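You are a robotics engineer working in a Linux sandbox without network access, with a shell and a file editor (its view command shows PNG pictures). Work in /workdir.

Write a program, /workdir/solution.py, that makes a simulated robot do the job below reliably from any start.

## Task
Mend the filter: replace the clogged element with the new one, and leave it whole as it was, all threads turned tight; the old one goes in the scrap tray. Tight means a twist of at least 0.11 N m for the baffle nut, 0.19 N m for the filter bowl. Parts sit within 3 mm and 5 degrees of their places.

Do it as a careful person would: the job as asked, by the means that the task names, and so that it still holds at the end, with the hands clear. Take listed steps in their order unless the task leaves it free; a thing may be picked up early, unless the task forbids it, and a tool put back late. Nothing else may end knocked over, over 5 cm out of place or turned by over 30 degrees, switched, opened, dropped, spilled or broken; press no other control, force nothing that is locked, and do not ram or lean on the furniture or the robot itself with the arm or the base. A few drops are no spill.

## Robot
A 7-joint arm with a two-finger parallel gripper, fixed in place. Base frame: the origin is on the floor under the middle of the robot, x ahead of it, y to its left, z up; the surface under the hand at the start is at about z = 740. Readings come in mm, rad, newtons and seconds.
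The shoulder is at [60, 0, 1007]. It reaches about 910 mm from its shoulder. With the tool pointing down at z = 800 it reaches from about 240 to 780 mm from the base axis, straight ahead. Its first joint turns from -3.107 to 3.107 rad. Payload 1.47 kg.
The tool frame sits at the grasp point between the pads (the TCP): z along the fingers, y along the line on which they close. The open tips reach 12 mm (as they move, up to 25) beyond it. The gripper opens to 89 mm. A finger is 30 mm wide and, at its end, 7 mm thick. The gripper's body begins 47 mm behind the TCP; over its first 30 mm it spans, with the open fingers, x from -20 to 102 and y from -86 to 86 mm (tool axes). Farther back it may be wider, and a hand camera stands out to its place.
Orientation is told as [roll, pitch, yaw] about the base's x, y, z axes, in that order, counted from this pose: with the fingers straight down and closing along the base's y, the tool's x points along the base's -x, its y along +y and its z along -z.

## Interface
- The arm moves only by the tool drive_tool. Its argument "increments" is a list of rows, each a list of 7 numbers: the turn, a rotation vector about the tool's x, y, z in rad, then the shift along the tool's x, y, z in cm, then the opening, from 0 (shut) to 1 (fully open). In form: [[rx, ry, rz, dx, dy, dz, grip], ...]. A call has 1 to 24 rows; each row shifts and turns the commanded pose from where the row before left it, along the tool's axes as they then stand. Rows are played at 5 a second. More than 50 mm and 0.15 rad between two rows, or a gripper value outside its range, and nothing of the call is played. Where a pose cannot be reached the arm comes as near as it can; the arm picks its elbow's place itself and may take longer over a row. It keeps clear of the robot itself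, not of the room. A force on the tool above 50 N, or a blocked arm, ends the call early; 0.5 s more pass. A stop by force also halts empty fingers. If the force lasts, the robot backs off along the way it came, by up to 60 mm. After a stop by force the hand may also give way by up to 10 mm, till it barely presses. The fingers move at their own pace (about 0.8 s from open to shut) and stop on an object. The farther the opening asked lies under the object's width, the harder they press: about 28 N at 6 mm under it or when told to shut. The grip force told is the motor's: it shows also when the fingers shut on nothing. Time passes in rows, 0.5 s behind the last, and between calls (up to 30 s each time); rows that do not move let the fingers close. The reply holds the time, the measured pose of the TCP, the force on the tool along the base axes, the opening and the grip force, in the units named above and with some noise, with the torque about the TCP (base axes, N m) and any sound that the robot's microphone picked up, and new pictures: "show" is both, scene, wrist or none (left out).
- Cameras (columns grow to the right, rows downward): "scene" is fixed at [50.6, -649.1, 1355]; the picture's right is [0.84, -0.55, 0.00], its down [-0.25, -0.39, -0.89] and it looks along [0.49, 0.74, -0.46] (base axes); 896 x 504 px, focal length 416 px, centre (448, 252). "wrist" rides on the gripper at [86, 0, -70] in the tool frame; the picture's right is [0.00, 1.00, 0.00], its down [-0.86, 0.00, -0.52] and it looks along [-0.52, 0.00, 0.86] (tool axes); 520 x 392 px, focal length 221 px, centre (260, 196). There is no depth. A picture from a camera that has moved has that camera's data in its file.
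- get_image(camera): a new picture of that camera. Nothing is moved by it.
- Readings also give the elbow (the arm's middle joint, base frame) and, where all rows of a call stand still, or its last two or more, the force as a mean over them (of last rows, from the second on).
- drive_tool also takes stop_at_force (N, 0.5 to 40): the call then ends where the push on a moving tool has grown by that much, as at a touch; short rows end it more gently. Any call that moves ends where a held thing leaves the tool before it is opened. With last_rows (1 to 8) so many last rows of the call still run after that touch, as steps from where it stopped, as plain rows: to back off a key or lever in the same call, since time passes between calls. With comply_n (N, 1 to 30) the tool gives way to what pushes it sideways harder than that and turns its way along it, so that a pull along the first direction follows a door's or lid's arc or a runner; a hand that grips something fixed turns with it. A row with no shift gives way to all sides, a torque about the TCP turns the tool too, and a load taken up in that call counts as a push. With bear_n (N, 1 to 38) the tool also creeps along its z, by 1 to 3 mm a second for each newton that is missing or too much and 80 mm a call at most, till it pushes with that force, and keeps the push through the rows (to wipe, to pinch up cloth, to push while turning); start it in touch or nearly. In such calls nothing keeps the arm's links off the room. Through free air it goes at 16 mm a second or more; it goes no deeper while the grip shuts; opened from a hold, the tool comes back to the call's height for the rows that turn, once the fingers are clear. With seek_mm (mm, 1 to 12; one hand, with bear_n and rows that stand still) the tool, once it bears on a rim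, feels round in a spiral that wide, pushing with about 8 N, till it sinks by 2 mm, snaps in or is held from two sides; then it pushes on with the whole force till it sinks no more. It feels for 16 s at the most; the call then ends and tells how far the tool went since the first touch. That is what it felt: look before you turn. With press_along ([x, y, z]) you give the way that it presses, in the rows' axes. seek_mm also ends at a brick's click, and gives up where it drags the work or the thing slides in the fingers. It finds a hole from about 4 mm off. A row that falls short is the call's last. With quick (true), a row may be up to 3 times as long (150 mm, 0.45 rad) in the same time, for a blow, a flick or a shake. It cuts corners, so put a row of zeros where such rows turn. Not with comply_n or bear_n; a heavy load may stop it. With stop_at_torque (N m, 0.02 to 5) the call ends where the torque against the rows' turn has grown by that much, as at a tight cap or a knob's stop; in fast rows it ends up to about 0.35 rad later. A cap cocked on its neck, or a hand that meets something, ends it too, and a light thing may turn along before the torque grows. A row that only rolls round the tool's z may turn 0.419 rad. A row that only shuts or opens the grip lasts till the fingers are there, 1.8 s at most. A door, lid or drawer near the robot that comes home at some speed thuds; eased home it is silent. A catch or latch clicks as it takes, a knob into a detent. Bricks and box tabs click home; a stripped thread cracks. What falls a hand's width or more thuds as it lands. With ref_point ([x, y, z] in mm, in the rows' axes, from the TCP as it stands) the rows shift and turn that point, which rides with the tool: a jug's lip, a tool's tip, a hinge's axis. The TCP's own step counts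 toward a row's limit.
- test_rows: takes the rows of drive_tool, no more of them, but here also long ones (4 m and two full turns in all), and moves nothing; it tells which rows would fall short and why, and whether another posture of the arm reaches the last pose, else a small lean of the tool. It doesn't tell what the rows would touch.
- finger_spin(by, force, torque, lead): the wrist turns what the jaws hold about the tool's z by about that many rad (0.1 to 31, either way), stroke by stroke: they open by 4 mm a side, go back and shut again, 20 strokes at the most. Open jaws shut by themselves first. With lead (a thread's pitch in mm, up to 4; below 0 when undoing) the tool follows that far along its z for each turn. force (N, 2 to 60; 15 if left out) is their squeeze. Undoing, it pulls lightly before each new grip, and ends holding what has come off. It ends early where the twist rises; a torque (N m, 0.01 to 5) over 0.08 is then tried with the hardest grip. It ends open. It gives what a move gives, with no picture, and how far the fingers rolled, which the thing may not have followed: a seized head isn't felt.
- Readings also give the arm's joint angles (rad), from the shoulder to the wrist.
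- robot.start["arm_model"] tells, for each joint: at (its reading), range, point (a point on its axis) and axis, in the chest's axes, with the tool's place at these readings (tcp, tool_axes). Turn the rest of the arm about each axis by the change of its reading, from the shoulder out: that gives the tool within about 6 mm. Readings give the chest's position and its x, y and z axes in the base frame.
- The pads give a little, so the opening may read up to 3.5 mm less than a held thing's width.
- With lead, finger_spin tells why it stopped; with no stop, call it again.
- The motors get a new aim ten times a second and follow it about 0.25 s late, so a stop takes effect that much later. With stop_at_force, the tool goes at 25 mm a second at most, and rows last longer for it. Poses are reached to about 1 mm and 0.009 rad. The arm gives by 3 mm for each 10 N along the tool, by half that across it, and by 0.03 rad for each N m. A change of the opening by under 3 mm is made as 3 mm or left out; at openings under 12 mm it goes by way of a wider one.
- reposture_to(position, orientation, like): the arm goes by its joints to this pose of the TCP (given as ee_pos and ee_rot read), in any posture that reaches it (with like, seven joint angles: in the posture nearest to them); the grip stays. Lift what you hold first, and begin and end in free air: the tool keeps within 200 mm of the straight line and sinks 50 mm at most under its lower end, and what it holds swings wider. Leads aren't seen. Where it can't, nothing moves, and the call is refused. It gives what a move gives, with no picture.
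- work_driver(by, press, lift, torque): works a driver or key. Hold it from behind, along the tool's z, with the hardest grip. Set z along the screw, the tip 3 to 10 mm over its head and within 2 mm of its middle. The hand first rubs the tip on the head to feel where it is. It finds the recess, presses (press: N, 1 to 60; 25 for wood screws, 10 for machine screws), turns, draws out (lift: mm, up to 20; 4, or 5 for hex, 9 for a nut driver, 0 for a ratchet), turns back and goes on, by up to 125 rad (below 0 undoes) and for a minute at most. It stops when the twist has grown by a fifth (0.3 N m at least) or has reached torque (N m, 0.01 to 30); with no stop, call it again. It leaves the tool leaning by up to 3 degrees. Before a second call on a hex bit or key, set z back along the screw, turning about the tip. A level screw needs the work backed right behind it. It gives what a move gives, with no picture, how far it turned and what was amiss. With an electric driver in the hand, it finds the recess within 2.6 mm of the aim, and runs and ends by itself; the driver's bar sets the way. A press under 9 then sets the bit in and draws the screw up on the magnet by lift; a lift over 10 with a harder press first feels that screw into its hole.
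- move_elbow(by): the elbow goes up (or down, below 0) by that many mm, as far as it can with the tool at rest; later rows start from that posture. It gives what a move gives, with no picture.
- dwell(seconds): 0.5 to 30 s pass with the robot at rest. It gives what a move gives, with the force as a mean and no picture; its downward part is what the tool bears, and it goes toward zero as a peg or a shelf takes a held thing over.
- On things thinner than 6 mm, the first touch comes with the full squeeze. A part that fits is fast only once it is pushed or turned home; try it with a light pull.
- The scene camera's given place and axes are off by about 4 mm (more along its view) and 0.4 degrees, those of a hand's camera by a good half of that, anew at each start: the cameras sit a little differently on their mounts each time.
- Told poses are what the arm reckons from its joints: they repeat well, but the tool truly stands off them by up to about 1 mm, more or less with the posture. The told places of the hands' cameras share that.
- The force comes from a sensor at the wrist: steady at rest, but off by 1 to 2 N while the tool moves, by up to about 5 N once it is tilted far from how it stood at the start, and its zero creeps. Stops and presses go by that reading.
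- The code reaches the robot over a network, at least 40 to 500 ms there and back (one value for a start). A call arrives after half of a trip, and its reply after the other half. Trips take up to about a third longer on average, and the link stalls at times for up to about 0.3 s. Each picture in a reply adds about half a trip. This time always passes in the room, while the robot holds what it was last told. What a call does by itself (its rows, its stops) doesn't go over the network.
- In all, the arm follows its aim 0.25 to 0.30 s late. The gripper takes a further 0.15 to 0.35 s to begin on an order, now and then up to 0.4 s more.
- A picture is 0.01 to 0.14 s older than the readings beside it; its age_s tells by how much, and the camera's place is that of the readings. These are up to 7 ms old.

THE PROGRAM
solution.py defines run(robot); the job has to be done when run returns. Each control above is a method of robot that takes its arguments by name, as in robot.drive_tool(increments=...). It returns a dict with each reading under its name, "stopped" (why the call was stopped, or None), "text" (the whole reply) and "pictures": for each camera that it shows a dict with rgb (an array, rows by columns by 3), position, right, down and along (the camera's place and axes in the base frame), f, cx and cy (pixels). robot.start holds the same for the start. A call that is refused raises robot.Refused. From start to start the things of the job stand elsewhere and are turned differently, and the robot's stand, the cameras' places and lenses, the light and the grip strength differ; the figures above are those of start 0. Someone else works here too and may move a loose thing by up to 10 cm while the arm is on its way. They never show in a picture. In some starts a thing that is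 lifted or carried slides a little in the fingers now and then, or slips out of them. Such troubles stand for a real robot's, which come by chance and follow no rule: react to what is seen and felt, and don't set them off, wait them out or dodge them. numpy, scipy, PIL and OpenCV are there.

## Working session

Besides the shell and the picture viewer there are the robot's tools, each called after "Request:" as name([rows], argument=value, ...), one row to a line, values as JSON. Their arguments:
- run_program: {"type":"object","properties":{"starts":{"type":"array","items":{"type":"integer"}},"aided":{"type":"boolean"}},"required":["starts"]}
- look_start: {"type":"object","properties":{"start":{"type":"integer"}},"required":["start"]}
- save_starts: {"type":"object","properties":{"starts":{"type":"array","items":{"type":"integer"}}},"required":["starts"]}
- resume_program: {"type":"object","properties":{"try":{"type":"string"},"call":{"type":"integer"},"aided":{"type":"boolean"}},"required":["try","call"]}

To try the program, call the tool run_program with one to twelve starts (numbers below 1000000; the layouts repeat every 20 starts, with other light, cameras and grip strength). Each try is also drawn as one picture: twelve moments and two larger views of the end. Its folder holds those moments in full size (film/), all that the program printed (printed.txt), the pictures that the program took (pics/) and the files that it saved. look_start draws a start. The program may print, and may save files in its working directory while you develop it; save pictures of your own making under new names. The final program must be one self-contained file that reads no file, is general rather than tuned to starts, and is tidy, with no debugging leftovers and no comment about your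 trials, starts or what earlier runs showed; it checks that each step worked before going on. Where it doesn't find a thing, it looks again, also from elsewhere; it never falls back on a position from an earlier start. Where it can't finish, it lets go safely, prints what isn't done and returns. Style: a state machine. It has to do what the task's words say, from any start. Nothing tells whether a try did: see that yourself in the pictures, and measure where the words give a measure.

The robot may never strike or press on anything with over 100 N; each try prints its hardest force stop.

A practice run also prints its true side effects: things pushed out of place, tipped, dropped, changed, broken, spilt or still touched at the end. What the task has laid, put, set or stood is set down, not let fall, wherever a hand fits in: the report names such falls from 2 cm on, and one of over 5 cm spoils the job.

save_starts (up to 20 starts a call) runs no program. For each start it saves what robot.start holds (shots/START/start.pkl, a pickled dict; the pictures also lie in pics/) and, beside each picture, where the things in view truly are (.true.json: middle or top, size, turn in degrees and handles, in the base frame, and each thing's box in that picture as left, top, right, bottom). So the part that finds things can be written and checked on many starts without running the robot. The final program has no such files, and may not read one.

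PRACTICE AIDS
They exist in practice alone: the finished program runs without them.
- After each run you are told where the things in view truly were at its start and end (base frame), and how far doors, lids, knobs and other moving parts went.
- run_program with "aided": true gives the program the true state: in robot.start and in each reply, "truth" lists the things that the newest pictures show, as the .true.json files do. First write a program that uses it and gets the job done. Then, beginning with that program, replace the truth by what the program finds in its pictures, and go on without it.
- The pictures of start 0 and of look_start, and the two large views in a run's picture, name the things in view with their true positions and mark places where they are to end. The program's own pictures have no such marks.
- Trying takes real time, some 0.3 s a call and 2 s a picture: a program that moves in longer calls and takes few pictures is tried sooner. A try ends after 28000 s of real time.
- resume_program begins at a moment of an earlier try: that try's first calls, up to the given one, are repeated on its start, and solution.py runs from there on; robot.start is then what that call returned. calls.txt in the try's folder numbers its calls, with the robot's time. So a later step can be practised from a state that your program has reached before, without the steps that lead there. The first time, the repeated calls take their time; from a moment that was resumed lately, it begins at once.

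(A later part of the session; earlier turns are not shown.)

View /workdir/runs/026_start11/film.png

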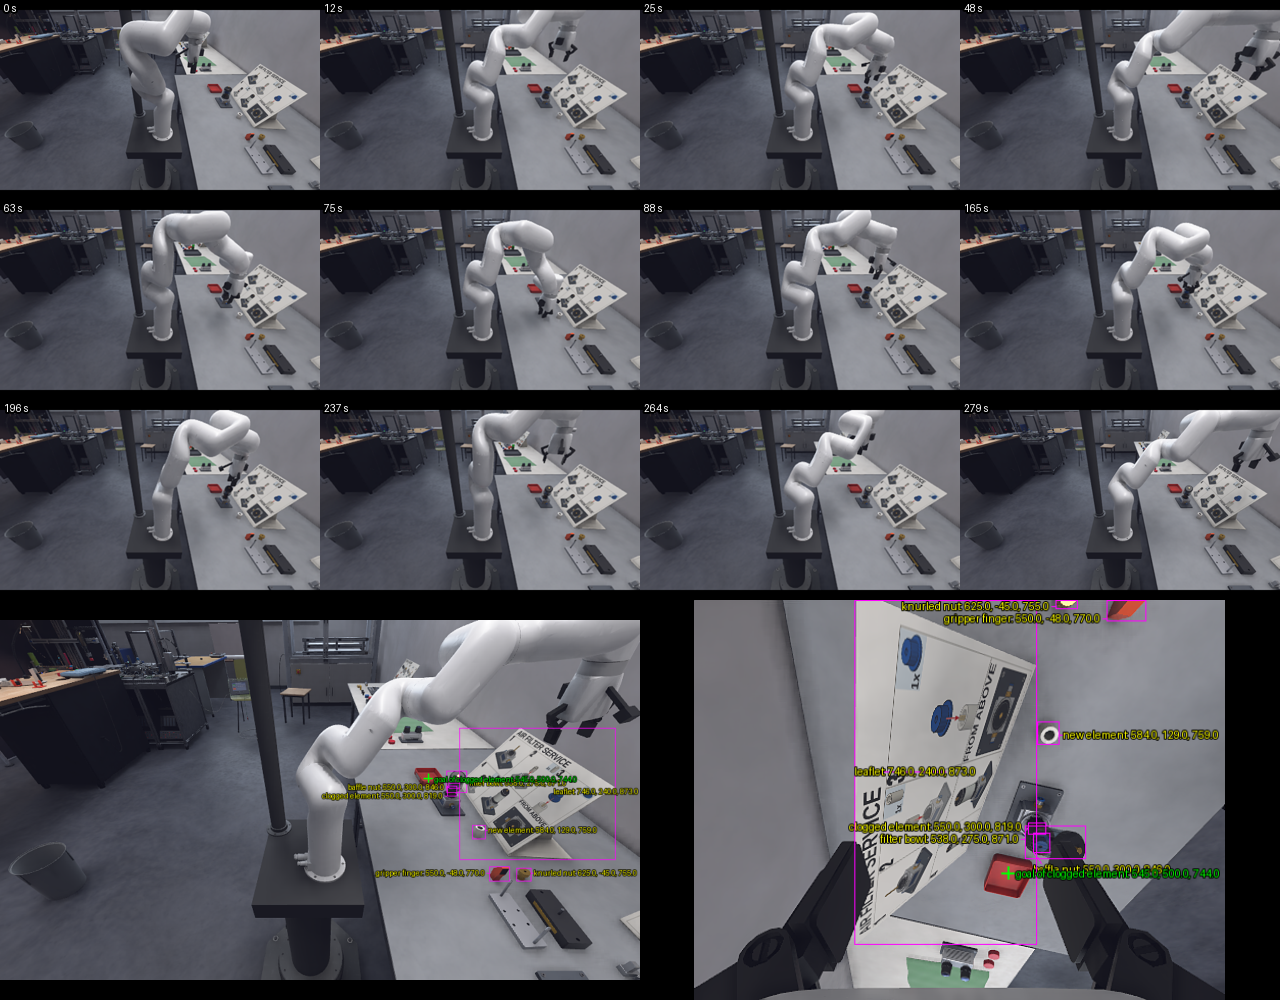

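```bash
cd /workdir && cat mk.sh && cat src/a_head.py src/b_vision.py
```

```text
#!/bin/bash
cd /workdir; cat src/a_head.py src/b_vision.py src/c_arm.py src/d_bench.py src/e_job.py > final.py
if [ "$1" = final ]; then cp final.py solution.py; else cat final.py dev/wrap.py $@ > solution.py; fi
python -c "import ast;ast.parse(open('solution.py').read())"; wc -l final.py
"""Mend the filter: bowl off, baffle nut off, element changed, nut and bowl turned tight again.

Lengths are in mm and angles in rad.  A pose is a 4 x 4 matrix in the base frame.
"""
from collections import namedtuple

import cv2
import numpy as np
from scipy.spatial.transform import Rotation

UP = np.array([0.0, 0.0, 1.0])
TOOL_DOWN = np.diag([-1.0, 1.0, -1.0])
SHOULDER = np.array([60.0, 0.0, 1007.0])
REACH = 880.0                                 # nothing farther from the base is looked for
NOMINAL_TOP = 740.0                           # the bench's height until it is measured
SURVEY_HEIGHT = 360.0                         # this and the next heights are over the bench
PLATE_HEIGHT = 6.0
HEAD_STEPS = ((48, 45), (36, 56), (8, 106))   # radius and height of the filter's ports, head and stud
TRAY_HEIGHT, TRAY_FLOOR = 30.0, 4.0


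# ---------------------------------------------------------------- geometry

def unit(v):
    return v / (np.linalg.norm(v, axis=-1, keepdims=True) + 1e-9)


def flat(v):
    return np.asarray(v, float) * [1, 1, 0]


def wrap(angle):
    return (angle + np.pi) % (2 * np.pi) - np.pi


def level(heading):
    """Level unit vector(s) with this heading."""
    heading = np.asarray(heading, float)
    return np.stack([np.cos(heading), np.sin(heading), 0 * heading], -1)


def turn(rotation_vector):
    return Rotation.from_rotvec(rotation_vector).as_matrix()


def pose_of(axes, position):
    pose = np.eye(4)
    pose[:3, :3], pose[:3, 3] = axes, position
    return pose


def carry_points(pose, points):
    return points @ pose[:3, :3].T + pose[:3, 3]


def grid(*ranges):
    return np.stack(np.meshgrid(*ranges, indexing="ij"), -1).reshape(-1, len(ranges))


# ---------------------------------------------------------------- the hand's shape

STROKE = 89.0


def finger_tip(width):
    """How far the finger tips reach beyond the TCP at this opening."""
    return np.sqrt(55 ** 2 - (width / 2 - 9) ** 2) - 30


def jaw_blocks(width):
    """Corners of convex blocks round the fingers, their links and the palm, in the tool frame."""
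    pad, tip = width / 2, finger_tip(width)
    finger = [(pad, tip), (pad + 7, tip), (pad + 11, tip - 20), (pad + 15, tip - 42), (pad, tip - 42)]
    link = [(pad + 2, tip - 42), (pad + 18, tip - 42), (min(pad + 50, 86), tip - 72), (62, -90), (14, -75)]
    blocks = [np.array([(x, side * y, z) for x in (-15, 15) for y, z in outline])
              for side in (-1, 1) for outline in (finger, link)]
    return blocks + [grid((-29, 29), (-54, 54), (-46, -70))]


def hand_points(width):
    """A cloud that fills the jaws, the gripper's body, its camera and the wrist."""
    blocks = jaw_blocks(width) + [grid((-40, 40), (-54, 54), (-70, -150)), grid((-58, -28), (-20, 20), (-74, -122)),
                                  grid((30, 112), (-24, 24), (-60, -102)), grid((-40, 40), (-40, 40), (-150, -280))]
    return np.concatenate([(t * block[:, None] + (1 - t) * block)[np.triu_indices(len(block))]
                           for block in blocks for t in (0.25, 0.5, 0.75)])


# ---------------------------------------------------------------- pictures

def ramp(value, low, high):
    return np.clip((value - low) / (high - low), 0, 1).astype(np.float32)


def blur(image, sigma):
    return cv2.GaussianBlur(image, (0, 0), sigma)


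class View:
    """A picture with its camera, as maps of colours and of edge directions."""

    def __init__(self, picture, eye, hand):
        self.eye = eye
        self.axes = np.array([picture["right"], picture["down"], picture["along"]], float)
        self.focal = float(picture["f"])
        self.middle = np.array([picture["cx"], picture["cy"]], float) - 0.5
        rgb = np.asarray(picture["rgb"], np.float32)
        self.clear = np.ones(rgb.shape[:2], np.float32)
        for block in hand:
            cv2.fillConvexPoly(self.clear, cv2.convexHull(np.int32(np.round(self.project(block)))), 0)
        self.clear = cv2.erode(self.clear, np.ones((3, 3)))
        self.find_edges(rgb)
        self.find_colours(rgb)

    def find_edges(self, rgb):
        """Thin edges as vectors at twice their normal's angle, so that polarity drops out."""
        shade = blur(np.log(rgb + 25), 0.8)
        gx, gy = (cv2.Sobel(shade, cv2.CV_32F, *order, scale=1 / 8) for order in ((1, 0), (0, 1)))
        energy = (gx * gx + gy * gy).mean(2) + 1e-9
        self.slope = np.sqrt(energy)
        crest = (self.slope / cv2.dilate(self.slope, np.ones((3, 3)))) ** 4
        strength = energy / (energy + 0.015 ** 2) * crest * self.clear
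        field = np.dstack([(gx * gx - gy * gy).mean(2), (2 * gx * gy).mean(2)]) * (strength / energy)[..., None]
        self.edges = {sigma: np.hypot(sigma, 0.8) / 0.8 * blur(field, sigma) for sigma in (0.6, 1.2, 2.0, 3.2)}

    def find_colours(self, rgb):
        """How well each pixel fits each colour, with the bench top taken as plain grey."""
        rgb = blur(rgb, 0.6) + 6
        plain = (self.clear > 0) & (np.ptp(rgb, axis=2) < 0.25 * rgb.mean(2))
        plain &= (rgb.mean(2) > 80) & (rgb.mean(2) < 190)
        tone = rgb / (np.median(rgb[plain], axis=0) if plain.any() else 125)
        light = tone.mean(2)
        warm, yellow = np.log(tone[..., 0] / tone[..., 1]), np.log(tone[..., 1] / tone[..., 2])
        grey = ramp(np.hypot(warm, yellow), 0.3, 0.18)
        around = cv2.medianBlur(np.uint8(np.clip(light, 0.6, 2) * 100), 75) / np.float32(100)
        self.colours = {name: layer * self.clear for name, layer in {
            "blue": ramp(-yellow, 0.18, 0.36),
            "red": ramp(warm, 0.45, 0.7) * ramp(yellow / np.maximum(warm, 0.1), 0.3, 0.15),
            "brown": ramp(warm, 0.12, 0.25) * ramp(warm, 0.65, 0.5) * ramp(yellow, 0.1, 0.22)
                     * ramp(yellow - 2 * warm, 0.1, -0.1),
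            "brass": cv2.dilate(ramp(yellow, 0.25, 0.45) * ramp(warm, 0.6, 0.45), np.ones((3, 3))),
            "white": ramp(light / around, 1.0, 1.25) * grey,
            "black": ramp(light, 0.62, 0.45) * grey,
        }.items()}
        smooth = (grey > 0.5) & (light > 0.55) & (light < 1.5) & (self.slope < 0.022) & (self.clear > 0)
        _, regions = cv2.connectedComponents(cv2.erode(np.uint8(smooth), np.ones((3, 3))), connectivity=4)
        sizes = np.bincount(regions.ravel(), weights=((np.abs(light - 1) < 0.15) & (regions > 0)).ravel())
        self.bare = np.float32((regions == sizes.argmax()) & (regions > 0))

    def project(self, points):
        local = (points - self.eye) @ self.axes.T
        return self.middle + self.focal * local[..., :2] / np.maximum(local[..., 2:], 1.0)

    def ray(self, pixels):
        offset = (np.asarray(pixels, float) - self.middle) / self.focal
        return offset @ self.axes[:2] + self.axes[2]

    def on_level(self, pixels, height):
        """Where these pixels' rays meet a level plane."""
        ray = self.ray(pixels)
        return self.eye + ray * (height - self.eye[2]) / np.minimum(ray[..., 2:], -1e-3)

    @staticmethod
    def read(layer, pixels):
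        """A map's values at these pixels; zero outside the picture."""
        count = pixels.size // 2
        places = np.resize(np.clip(pixels, -9, 9000).astype(np.float32), (count // 512 + 1, 512, 2))
        values = cv2.remap(layer, places, None, cv2.INTER_LINEAR)
        return values.reshape(-1, *layer.shape[2:])[:count].reshape(pixels.shape[:-1] + layer.shape[2:])


# ---------------------------------------------------------------- turned parts in pictures

Fit = namedtuple("Fit", "centre axis score")


class Shape:
    """A solid of revolution that can be matched to pictures.

    profile: (radius, height) from the foot's inner rim round the outside to the top's inner rim.
    probes:  (colour, radius, height, weight) of spots beside the axis that have a colour or not.
    rests:   (tilt, height of the centre) of the ways in which it can rest on a level top.
    """

    def __init__(self, profile, probes, rests):
        profile = np.array(profile, float)
        self.radius, self.height = profile.max(0)
        self.profile = profile - [0, self.height / 2]
        self.probes = [(colour, radius, height - self.height / 2, weight)
                       for colour, radius, height, weight in probes]
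        self.rests = rests
        steps = np.diff(self.profile, axis=0)
        normals = np.pad(unit(steps[:, ::-1] * [1, -1]), ((1, 1), (0, 0)), mode="edge")
        arcs, limbs = [], []
        for (r, z), before, after in zip(self.profile, normals, normals[1:]):
            convex = before[0] * after[1] - before[1] * after[0] > 0
            angles = np.linspace(0, 2 * np.pi, int(1.2 * r) + 9) if r > 0 else []
            arcs += [(r, z, a, b, *before, *after, convex) for a, b in zip(angles, angles[1:])]
        for corner, step, normal in zip(self.profile, steps, normals[1:]):
            marks = corner + np.linspace(0, 1, int(abs(step[1]) / 4 + 1.5))[:, None] * step
            limbs += [(*a, *b, normal[1] / normal[0], side) for a, b in zip(marks, marks[1:]) for side in (-1, 1)]
        self.arcs, self.limbs = np.array(arcs).T, np.array(limbs).T
        self.discs = np.vstack([self.profile, (self.profile[1:] + self.profile[:-1])[steps[:, 1] > 8] / 2])

    def points(self, centre, axis):
        """A cloud on the part's surface."""
        first = unit(np.cross(axis, np.eye(3)[np.abs(axis).argmin()]))
        ring = level(np.arange(16) * np.pi / 8)[:, :2] @ [first, np.cross(axis, first)]
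        radii, heights = np.vstack([self.discs, self.limbs[:2].T[::4]]).T
        return np.concatenate([centre + z * axis + r * ring for r, z in zip(radii, heights)])

    @staticmethod
    def facing(view, centres, axes):
        """For each pose, axes whose x points toward the camera, and the camera's x and z in them."""
        to_eye = view.eye - centres
        high = (to_eye * axes).sum(1, keepdims=True)
        toward = to_eye - high * axes + 1e-6
        far = np.linalg.norm(toward, axis=1, keepdims=True)
        return np.stack([toward / far, np.cross(axes, toward / far), axes], 1), far, high

    def outline(self, view, centres, axes):
        """Short pieces of the rims and flanks in the picture, and how well each is in sight."""
        basis, far, high = self.facing(view, centres, axes)
        r, z, a, b, r1, z1, r2, z2, convex = self.arcs
        out, up = far * np.cos((a + b) / 2) - r, high - z
        first, second = r1 * out + z1 * up, r2 * out + z2 * up
        broadside = np.where(convex > 0, np.maximum(first, second), np.minimum(first, second))
        shown = ramp(broadside / np.hypot(far, high), 0.02, 0.3)
        arcs = np.stack([np.stack([r * np.cos(t), r * np.sin(t), z], -1) for t in (a, b)], 1)
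        arcs[..., :2] *= (1 + (b - a) ** 2 / 8)[:, None, None]
        r1, z1, r2, z2, slope, side = self.limbs
        cos = np.clip((r1 - slope * (high - z1)) / far, -1, 1)
        sin = side * np.sqrt(1 - cos ** 2)
        limbs = np.stack([np.stack([r * cos, r * sin, z + 0 * cos], -1) for r, z in ((r1, z1), (r2, z2))], 2)
        pieces = np.concatenate([np.broadcast_to(arcs, (len(far),) + arcs.shape), limbs], 1)
        shown = np.concatenate([shown, np.abs(cos) < 1], 1)
        x, y, z = np.moveaxis(pieces.mean(2), -1, 0)
        for radius, height in self.discs[self.discs[:, 0] > 9]:
            t = (height - z) / (high - z + 1e-9)
            shown *= (t < 1e-4) | (np.hypot(x + t * (far - x), y * (1 - t)) > radius - 0.5)
        points = centres[:, None] + pieces.reshape(len(far), -1, 3) @ basis
        return view.project(points).reshape(len(far), -1, 2, 2), shown

    def edge_match(self, view, centres, axes, slack):
        """How much of the outline lies within the slack of an edge, in units of the part's girth."""
        pieces, shown = self.outline(view, centres, axes)
        middles = pieces.mean(2)
        dx, dy = np.moveaxis(pieces[:, :, 1] - pieces[:, :, 0], -1, 0)
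        length = np.hypot(dx, dy) + 1e-6
        scale = view.focal / np.maximum((centres - view.eye) @ view.axes[2], 50)
        field = view.read(view.edges[min(view.edges, key=lambda sigma: abs(sigma - slack * np.median(scale)))], middles)
        along = (field[..., 0] * (dy * dy - dx * dx) - field[..., 1] * 2 * dx * dy) / length
        gain = (along - 0.15 * length * view.read(view.clear, middles)) * shown
        return gain.sum(1) / (scale * (5 * self.radius + 1.5 * self.height))

    def colour_match(self, view, centres, axes):
        across = unit(np.cross(axes, view.eye - centres))
        return sum(weight / 2 * view.read(view.colours[colour],
                                          view.project(centres + height * axes + side * radius * across))
                   for colour, radius, height, weight in self.probes for side in (-1, 1))

    def match(self, views, centres, axes, slack=0.0):
        return np.mean([self.edge_match(view, centres, axes, slack) for view in views], axis=0)

    def refine(self, views, centre, axis, shifts, turns=(), reach=2.0):
        """Climb to the best pose nearby, shifting along and turning about the given directions."""
        lever = max(self.radius, self.height / 2)
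        twists = np.array([(*s, 0, 0, 0) for s in shifts] + [(0, 0, 0, *(t / lever)) for t in turns])
        moves = grid(*[(0, -1, 1)] * len(twists)) @ twists
        for _ in range(40):
            centres = centre + reach * moves[:, :3]
            axes = unit(axis + reach * np.cross(moves[:, 3:], axis))
            scores = self.match(views, centres, axes, 0.8 * reach)
            best = scores.argmax()
            centre, axis = centres[best], axes[best]
            if best == 0:
                reach /= 2
            if reach < 0.1:
                break
        return Fit(centre, axis, scores[best])

    def weigh(self, views, fit):
        """The fit, marked down as far as its colours are wrong."""
        colour = np.mean([self.colour_match(view, fit.centre[None], fit.axis[None])[0] for view in views])
        return fit._replace(score=fit.score * np.clip(0.3 + 1.2 * colour, 0, 1))

    def best_of(self, views, centres, axes, settle):
        """The best pose near any of these guesses; settle(centre, axis) refines one of them."""
        colour = np.mean([self.colour_match(view, centres, axes) for view in views], axis=0)
        keep = np.argsort(-colour)[:1500]
        centres, axes = centres[keep], axes[keep]
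        scores = colour[keep] / 2 + np.concatenate([self.match(views, centres[i:i + 250], axes[i:i + 250], 2.2)
                                                    for i in range(0, len(keep), 250)])
        fits = []
        for _ in range(5):
            best = scores.argmax()
            scores[(np.linalg.norm(centres - centres[best], axis=1) < 9) & (axes @ axes[best] > 0.9)] = -9
            fits.append(self.weigh(views, settle(centres[best], axes[best])))
        return max(fits, key=lambda fit: fit.score)

    def search(self, views, places, rests=None):
        """The part at rest on one of these places."""
        fits = []
        for tilt, height in rests or self.rests:
            lying = np.sin(tilt) > 0.1
            axes = np.cos(tilt) * UP + np.sin(tilt) * level(np.arange(24 if lying else 1) * np.pi / 12)
            fits.append(self.best_of(
                views, np.repeat(places + height * UP, len(axes), 0), np.tile(axes, (len(places), 1)),
                lambda centre, axis: self.refine(views, centre, axis, np.eye(3)[:2], [UP] if lying else [])))
        return max(fits, key=lambda fit: fit.score)


def tube(colour):
    return Shape(profile=[(8, 0), (14, 0), (14, 38), (8, 38)],
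                 probes=[(colour, 10.5, 35, 0.6), (colour, 7, 19, 0.2), (colour, 10.5, 5, 0.2), (colour, 22, 25, -0.7)],
                 rests=[(0, 19), (np.pi / 2, 14)])


BOWL_SHAPE = Shape(
    profile=[(21, 0), (24, 0), (24, 10), (26, 10), (26, 21), (23.5, 21), (23.5, 73), (26, 73), (26, 85), (19, 91),
             (4.5, 91), (4.5, 100), (0, 100)],
    probes=[("black", 19, 82, 0.45), ("black", 9, 80, 0.2), ("black", 18, 13, 0.25), ("brass", 0, 99, 0.4),
            ("black", 34, 82, -0.5)],
    rests=[(0, 50), (1.58, 26)])
NUT_SHAPE = Shape(
    profile=[(3.3, 0), (18, 0), (18, 3), (13, 3), (13, 17), (3.3, 17)],
    probes=[("blue", 14, 2, 0.5), ("blue", 9, 14, 0.5), ("blue", 25, 5, -0.7)],
    rests=[(0, 8.5), (np.pi, 8.5), (1.92, 14.9)])
```

```bash
cd /workdir && cat src/c_arm.py src/d_bench.py
```

```text
# ---------------------------------------------------------------- the arm

class Trouble(Exception):
    """A step did not work; the job can go on from a fresh look."""


def rest_yaw(position):
    """The tool's yaw here with the last joint in the middle of its range."""
    return np.arctan2(position[1], position[0] - SHOULDER[0]) + np.pi


def within_reach(axes, position):
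    """This pose, leant outward about the TCP as far as it takes for the wrist to get there."""
    out = -level(rest_yaw(position))
    for _ in range(60):
        z = axes[:, 2]
        wrist = position - 247 * z - 76 * unit(out - (out @ z) * z)
        if np.linalg.norm(wrist - SHOULDER) < 638:
            break
        axes = turn(0.01 * np.cross(out, UP)) @ axes
    return pose_of(axes, position)


def tool_pose(position, roll=0.0, lean=(0.0, 0.0, 0.0)):
    """The tool pointing down, rolled from its rest yaw and then leant by a level rotation vector."""
    return within_reach(turn(lean) @ turn((rest_yaw(position) - roll) * UP) @ TOOL_DOWN, position)


def roll_and_lean(pose):
    back = -pose[:3, 2]
    lean = unit(np.cross(UP, back)) * np.arccos(np.clip(back[2], -1, 1))
    upright = turn(-lean) @ pose[:3, :3] @ TOOL_DOWN
    return wrap(rest_yaw(pose[:3, 3]) - np.arctan2(upright[1, 0], upright[0, 0])), lean


def shifted(pose, shift):
    return pose_of(pose[:3, :3], pose[:3, 3] + shift)


def at_height(pose, height):
    return shifted(pose, (height - pose[2, 3]) * UP)


def step_between(start, end):
    """The turn and the shift from one pose to the next, in the first one's axes."""
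    step = np.linalg.inv(start) @ end
    return Rotation.from_matrix(step[:3, :3]).as_rotvec(), step[:3, 3]


class Arm:
    """The robot's controls in terms of poses in the base frame."""

    def __init__(self, robot):
        self.robot = robot
        self.load_width = None
        self.note(robot.start)
        self.camera = carry_points(np.linalg.inv(self.pose), np.array(robot.start["pictures"]["wrist"]["position"]))
        self.aim, self.opening = self.pose, self.width

    def note(self, reply):
        self.pose = pose_of(Rotation.from_euler("xyz", reply["ee_rot"]).as_matrix() @ TOOL_DOWN, reply["ee_pos"])
        self.width, self.joints = reply["width"], reply["joint angles"]
        return reply.get("stopped") or ""

    def path(self, start, goal, step=40.0, swing=0.13):
        """Poses along the straight line to the goal; the roll stays within the last joint's range."""
        (roll, lean), (last_roll, last_lean) = roll_and_lean(start), roll_and_lean(goal)
        if abs(roll) > 2.2 and roll * self.joints[-1] < 0:
            roll -= np.sign(roll) * 2 * np.pi
        if abs(last_roll) > 2.8 and abs(last_roll - roll) > 5.9:
            last_roll = roll + wrap(last_roll - roll)
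        a, b = start[:3, 3], goal[:3, 3]
        angle = abs(last_roll - roll) + abs(wrap(rest_yaw(b) - rest_yaw(a))) + np.linalg.norm(last_lean - lean)
        count = int(max(np.linalg.norm(b - a) / step, angle / swing)) + 1
        return [tool_pose(a + t * (b - a), roll + t * (last_roll - roll), lean + t * (last_lean - lean))
                for t in np.arange(1, count + 1) / count]

    def rows(self, poses):
        steps = [step_between(a, b) for a, b in zip([self.aim] + poses, poses)]
        return [[*map(float, swing), *map(float, shift / 10), min(float(self.opening) / STROKE, 1.0)]
                for swing, shift in steps]

    def drive(self, poses, **options):
        """Go through these poses.  True if a touch that was asked for ended the way early."""
        for first in range(0, len(poses), 24):
            batch = poses[first:first + 24]
            self.reply = self.robot.drive_tool(increments=self.rows(batch), **options)
            stopped = self.note(self.reply)
            swing, shift = (np.linalg.norm(part) for part in step_between(batch[-1], self.pose))
            self.aim = self.pose if stopped or shift > 1.2 or swing > 0.015 else batch[-1]
            if self.load_width and ("left the tool" in stopped or self.width < self.load_width - 12):
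                self.load_width = None
                raise Trouble("it slipped out of the fingers")
            if "asked" in stopped or "seek_mm" in options:
                return True
            if stopped or ((shift > 10 or swing > 0.1) and "bear_n" not in options):
                raise Trouble(stopped or "the arm fell short")
        return False

    def move(self, goal, step=40.0, guard=None):
        """Go straight to the goal.  True if the force grew by the guard on the way."""
        return self.drive(self.path(self.aim, goal, step), **({"stop_at_force": guard} if guard else {}))

    def reaches(self, *goals):
        poses = [self.aim]
        for goal in goals:
            poses += self.path(poses[-1], goal, step=150, swing=0.7)
        return len(poses) <= 25 and "fall short" not in self.robot.test_rows(increments=self.rows(poses[1:]))["text"]

    def set_jaws(self, opening):
        self.opening, self.load_width = opening, None
        self.drive([self.aim])

    def spin(self, **options):
        """Turn what is between the jaws.  Why that stopped, and how far the fingers rolled."""
        self.load_width = None
        reply = self.robot.finger_spin(**options)
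        stopped = self.note(reply)
        self.aim, self.opening = self.pose, 0.0 if "still held" in stopped else self.width
        return stopped, reply.get("fingers rolled") or 0.0

    def square_up(self, position):
        """Go to this place in free air with the elbow on top and the wrist unwound."""
        goal = tool_pose(position)
        rotation = Rotation.from_matrix(goal[:3, :3] @ TOOL_DOWN).as_euler("xyz")
        try:
            self.note(self.robot.reposture_to(position=position.tolist(), orientation=rotation.tolist(),
                                              like=[float(rest_yaw(position) - np.pi), 0.1, 0, 2.0, 0, 1.5, 0]))
            self.aim = self.pose
        except self.robot.Refused:
            self.move(goal)

    def look(self):
        self.drive([self.aim] * 2, show="wrist")
        return View(self.reply["pictures"]["wrist"], carry_points(self.pose, self.camera),
                    [carry_points(self.pose, block) for block in jaw_blocks(self.width)])


# ---------------------------------------------------------------- the bench and what is on it

class Part:
    """A part of the filter, and where it was last seen.

    seat: height of its foot over the bench when it is in place; grip: of the TCP over its foot.
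    width: where it is gripped standing; hold: from its centre to where it is gripped lying.
    pitch, thread, twist: its thread's pitch and length, and the torque that it is tightened to.
    """

    def __init__(self, name, shape, seat, grip, width, hold, pitch=0.0, thread=0.0, twist=0.0):
        self.name, self.shape, self.seat, self.grip, self.width, self.hold = name, shape, seat, grip, width, hold
        self.pitch, self.thread, self.twist = pitch, thread, twist
        self.centre, self.axis, self.tight = None, UP, False

    def seen(self, centre, axis):
        either_way_up = not self.pitch
        self.centre, self.axis = centre, -axis if either_way_up and axis[2] < 0 else axis

    @property
    def foot(self):
        return self.centre - self.axis * self.shape.height / 2

    @property
    def upright(self):
        return self.axis[2] > 0.9


class Tray(namedtuple("Tray", "centre axes half")):
    """The scrap tray: its middle on the bench, the directions of its sides and half their lengths."""

    def beyond(self, points):
        """How far these points lie outside the rim; negative inside."""
        return (np.abs((points - self.centre) @ self.axes.T) - self.half).max(-1)


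def find_tray(view, top):
    red = cv2.morphologyEx(np.uint8(view.colours["red"] > 0.5), cv2.MORPH_CLOSE, np.ones((7, 7)))
    outlines, _ = cv2.findContours(red, cv2.RETR_EXTERNAL, cv2.CHAIN_APPROX_SIMPLE)
    for outline in sorted(outlines, key=cv2.contourArea, reverse=True)[:3]:
        rim = view.on_level(outline[:, 0], top + TRAY_HEIGHT - 4)
        (x, y), size, degrees = cv2.minAreaRect(np.float32(rim[:, :2]))
        if 88 < min(size) < 122 and 108 < max(size) < 142 and np.hypot(x, y) < REACH:
            return Tray(np.array([x, y, top]), level(np.radians([degrees, degrees + 90])), np.array(size) / 2)
    return None


class Bench:
    """Heights of the things round the filter, carved from pictures that show bare bench behind them."""

    CELL, SPAN, LEVELS = 5.0, 560.0, np.arange(0, 290, 10.0)

    def __init__(self, middle):
        self.middle, self.top = middle, middle[2]
        marks = np.arange(-self.SPAN, self.SPAN, self.CELL)
        self.cells = (middle + grid(marks, marks, [0.0])).reshape(len(marks), len(marks), 3)
        self.from_filter = np.linalg.norm(self.cells - middle, axis=2)
        self.sightings = np.zeros((len(self.LEVELS),) + self.from_filter.shape, np.int16)
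        self.tracked = self.from_filter < 95
        self.refused = np.zeros_like(self.tracked)

    def raise_by(self, height):
        self.top += height
        self.middle, self.cells = self.middle + height * UP, self.cells + height * UP

    def index(self, points):
        cell = np.round((points[..., :2] - self.cells[0, 0, :2]) / self.CELL).astype(int)
        return tuple(np.moveaxis(np.clip(cell, 0, len(self.cells) - 1), -1, 0))

    def near(self, point, distance):
        return np.linalg.norm(flat(self.cells - point), axis=2) < distance

    @property
    def carved(self):
        return self.sightings > 1

    def carve(self, view):
        unknown = ~self.carved[0]
        for sightings, height in zip(self.sightings, self.LEVELS):
            sightings[unknown] += view.read(view.bare, view.project(self.cells[unknown] + height * UP)) > 0.5

    def hull(self, places):
        mask = np.zeros(self.tracked.shape, np.uint8)
        return cv2.fillConvexPoly(mask, cv2.convexHull(np.int32(places[:, ::-1])), 1) > 0

    def gap(self):
        """The cells between the bench's front edge and the robot."""
        _, regions = cv2.connectedComponents(cv2.morphologyEx(np.uint8(self.carved[0]), cv2.MORPH_OPEN, np.ones((5, 5))))
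        bare = np.argwhere(regions == np.bincount(regions[regions > 0]).argmax())
        gap = self.hull(np.vstack([bare, self.index(np.zeros(3))])) & ~self.hull(bare)
        return cv2.dilate(np.uint8(gap), np.ones((7, 7))) > 0

    def heights(self, tray, parts):
        """The top of whatever stands on each cell, grown a little sideways."""
        heights = np.cumprod(~self.carved, axis=0).sum(0) * 10.0
        heights[self.gap() | self.tracked] = 0
        heights[(self.from_filter < 95) & ~self.carved[0]] = PLATE_HEIGHT
        for radius, height in HEAD_STEPS:
            heights[self.from_filter < radius] = height
        if tray:
            beyond = tray.beyond(self.cells)
            heights = np.maximum(heights, np.select([beyond < -7, beyond < 0], [TRAY_FLOOR, TRAY_HEIGHT]))
        for part in parts:
            points = part.shape.points(part.centre, part.axis)
            np.maximum.at(heights, self.index(points), points[:, 2] - self.top)
        return self.top + cv2.dilate(heights, cv2.getStructuringElement(cv2.MORPH_CROSS, (3, 3)))

    def free_spot(self, heights, near):
        """A place on the bare bench close to this one, with room for the hand and well off the edge."""
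        def room(taken):
            return cv2.distanceTransform(np.uint8(~taken), cv2.DIST_L2, 5) * self.CELL

        speckless = cv2.morphologyEx(np.uint8(self.carved[0]), cv2.MORPH_CLOSE, np.ones((3, 3))) > 0
        low = room(~speckless | self.refused | (heights > self.top + 12))
        high = room(heights > self.top + 65)
        reach = np.linalg.norm(flat(self.cells - SHOULDER), axis=2)
        cost = (np.linalg.norm(flat(self.cells - near), axis=2) + 40 * np.maximum(45 - low, 0)
                + 3 * np.maximum(85 - low, 0) + 6 * np.maximum(125 - high, 0)
                + 3 * np.maximum(np.abs(reach - 520) - 120, 0) + 0.7 * np.maximum(300 - room(self.gap()), 0))
        return self.cells.reshape(-1, 3)[cost.argmin()].copy()
```

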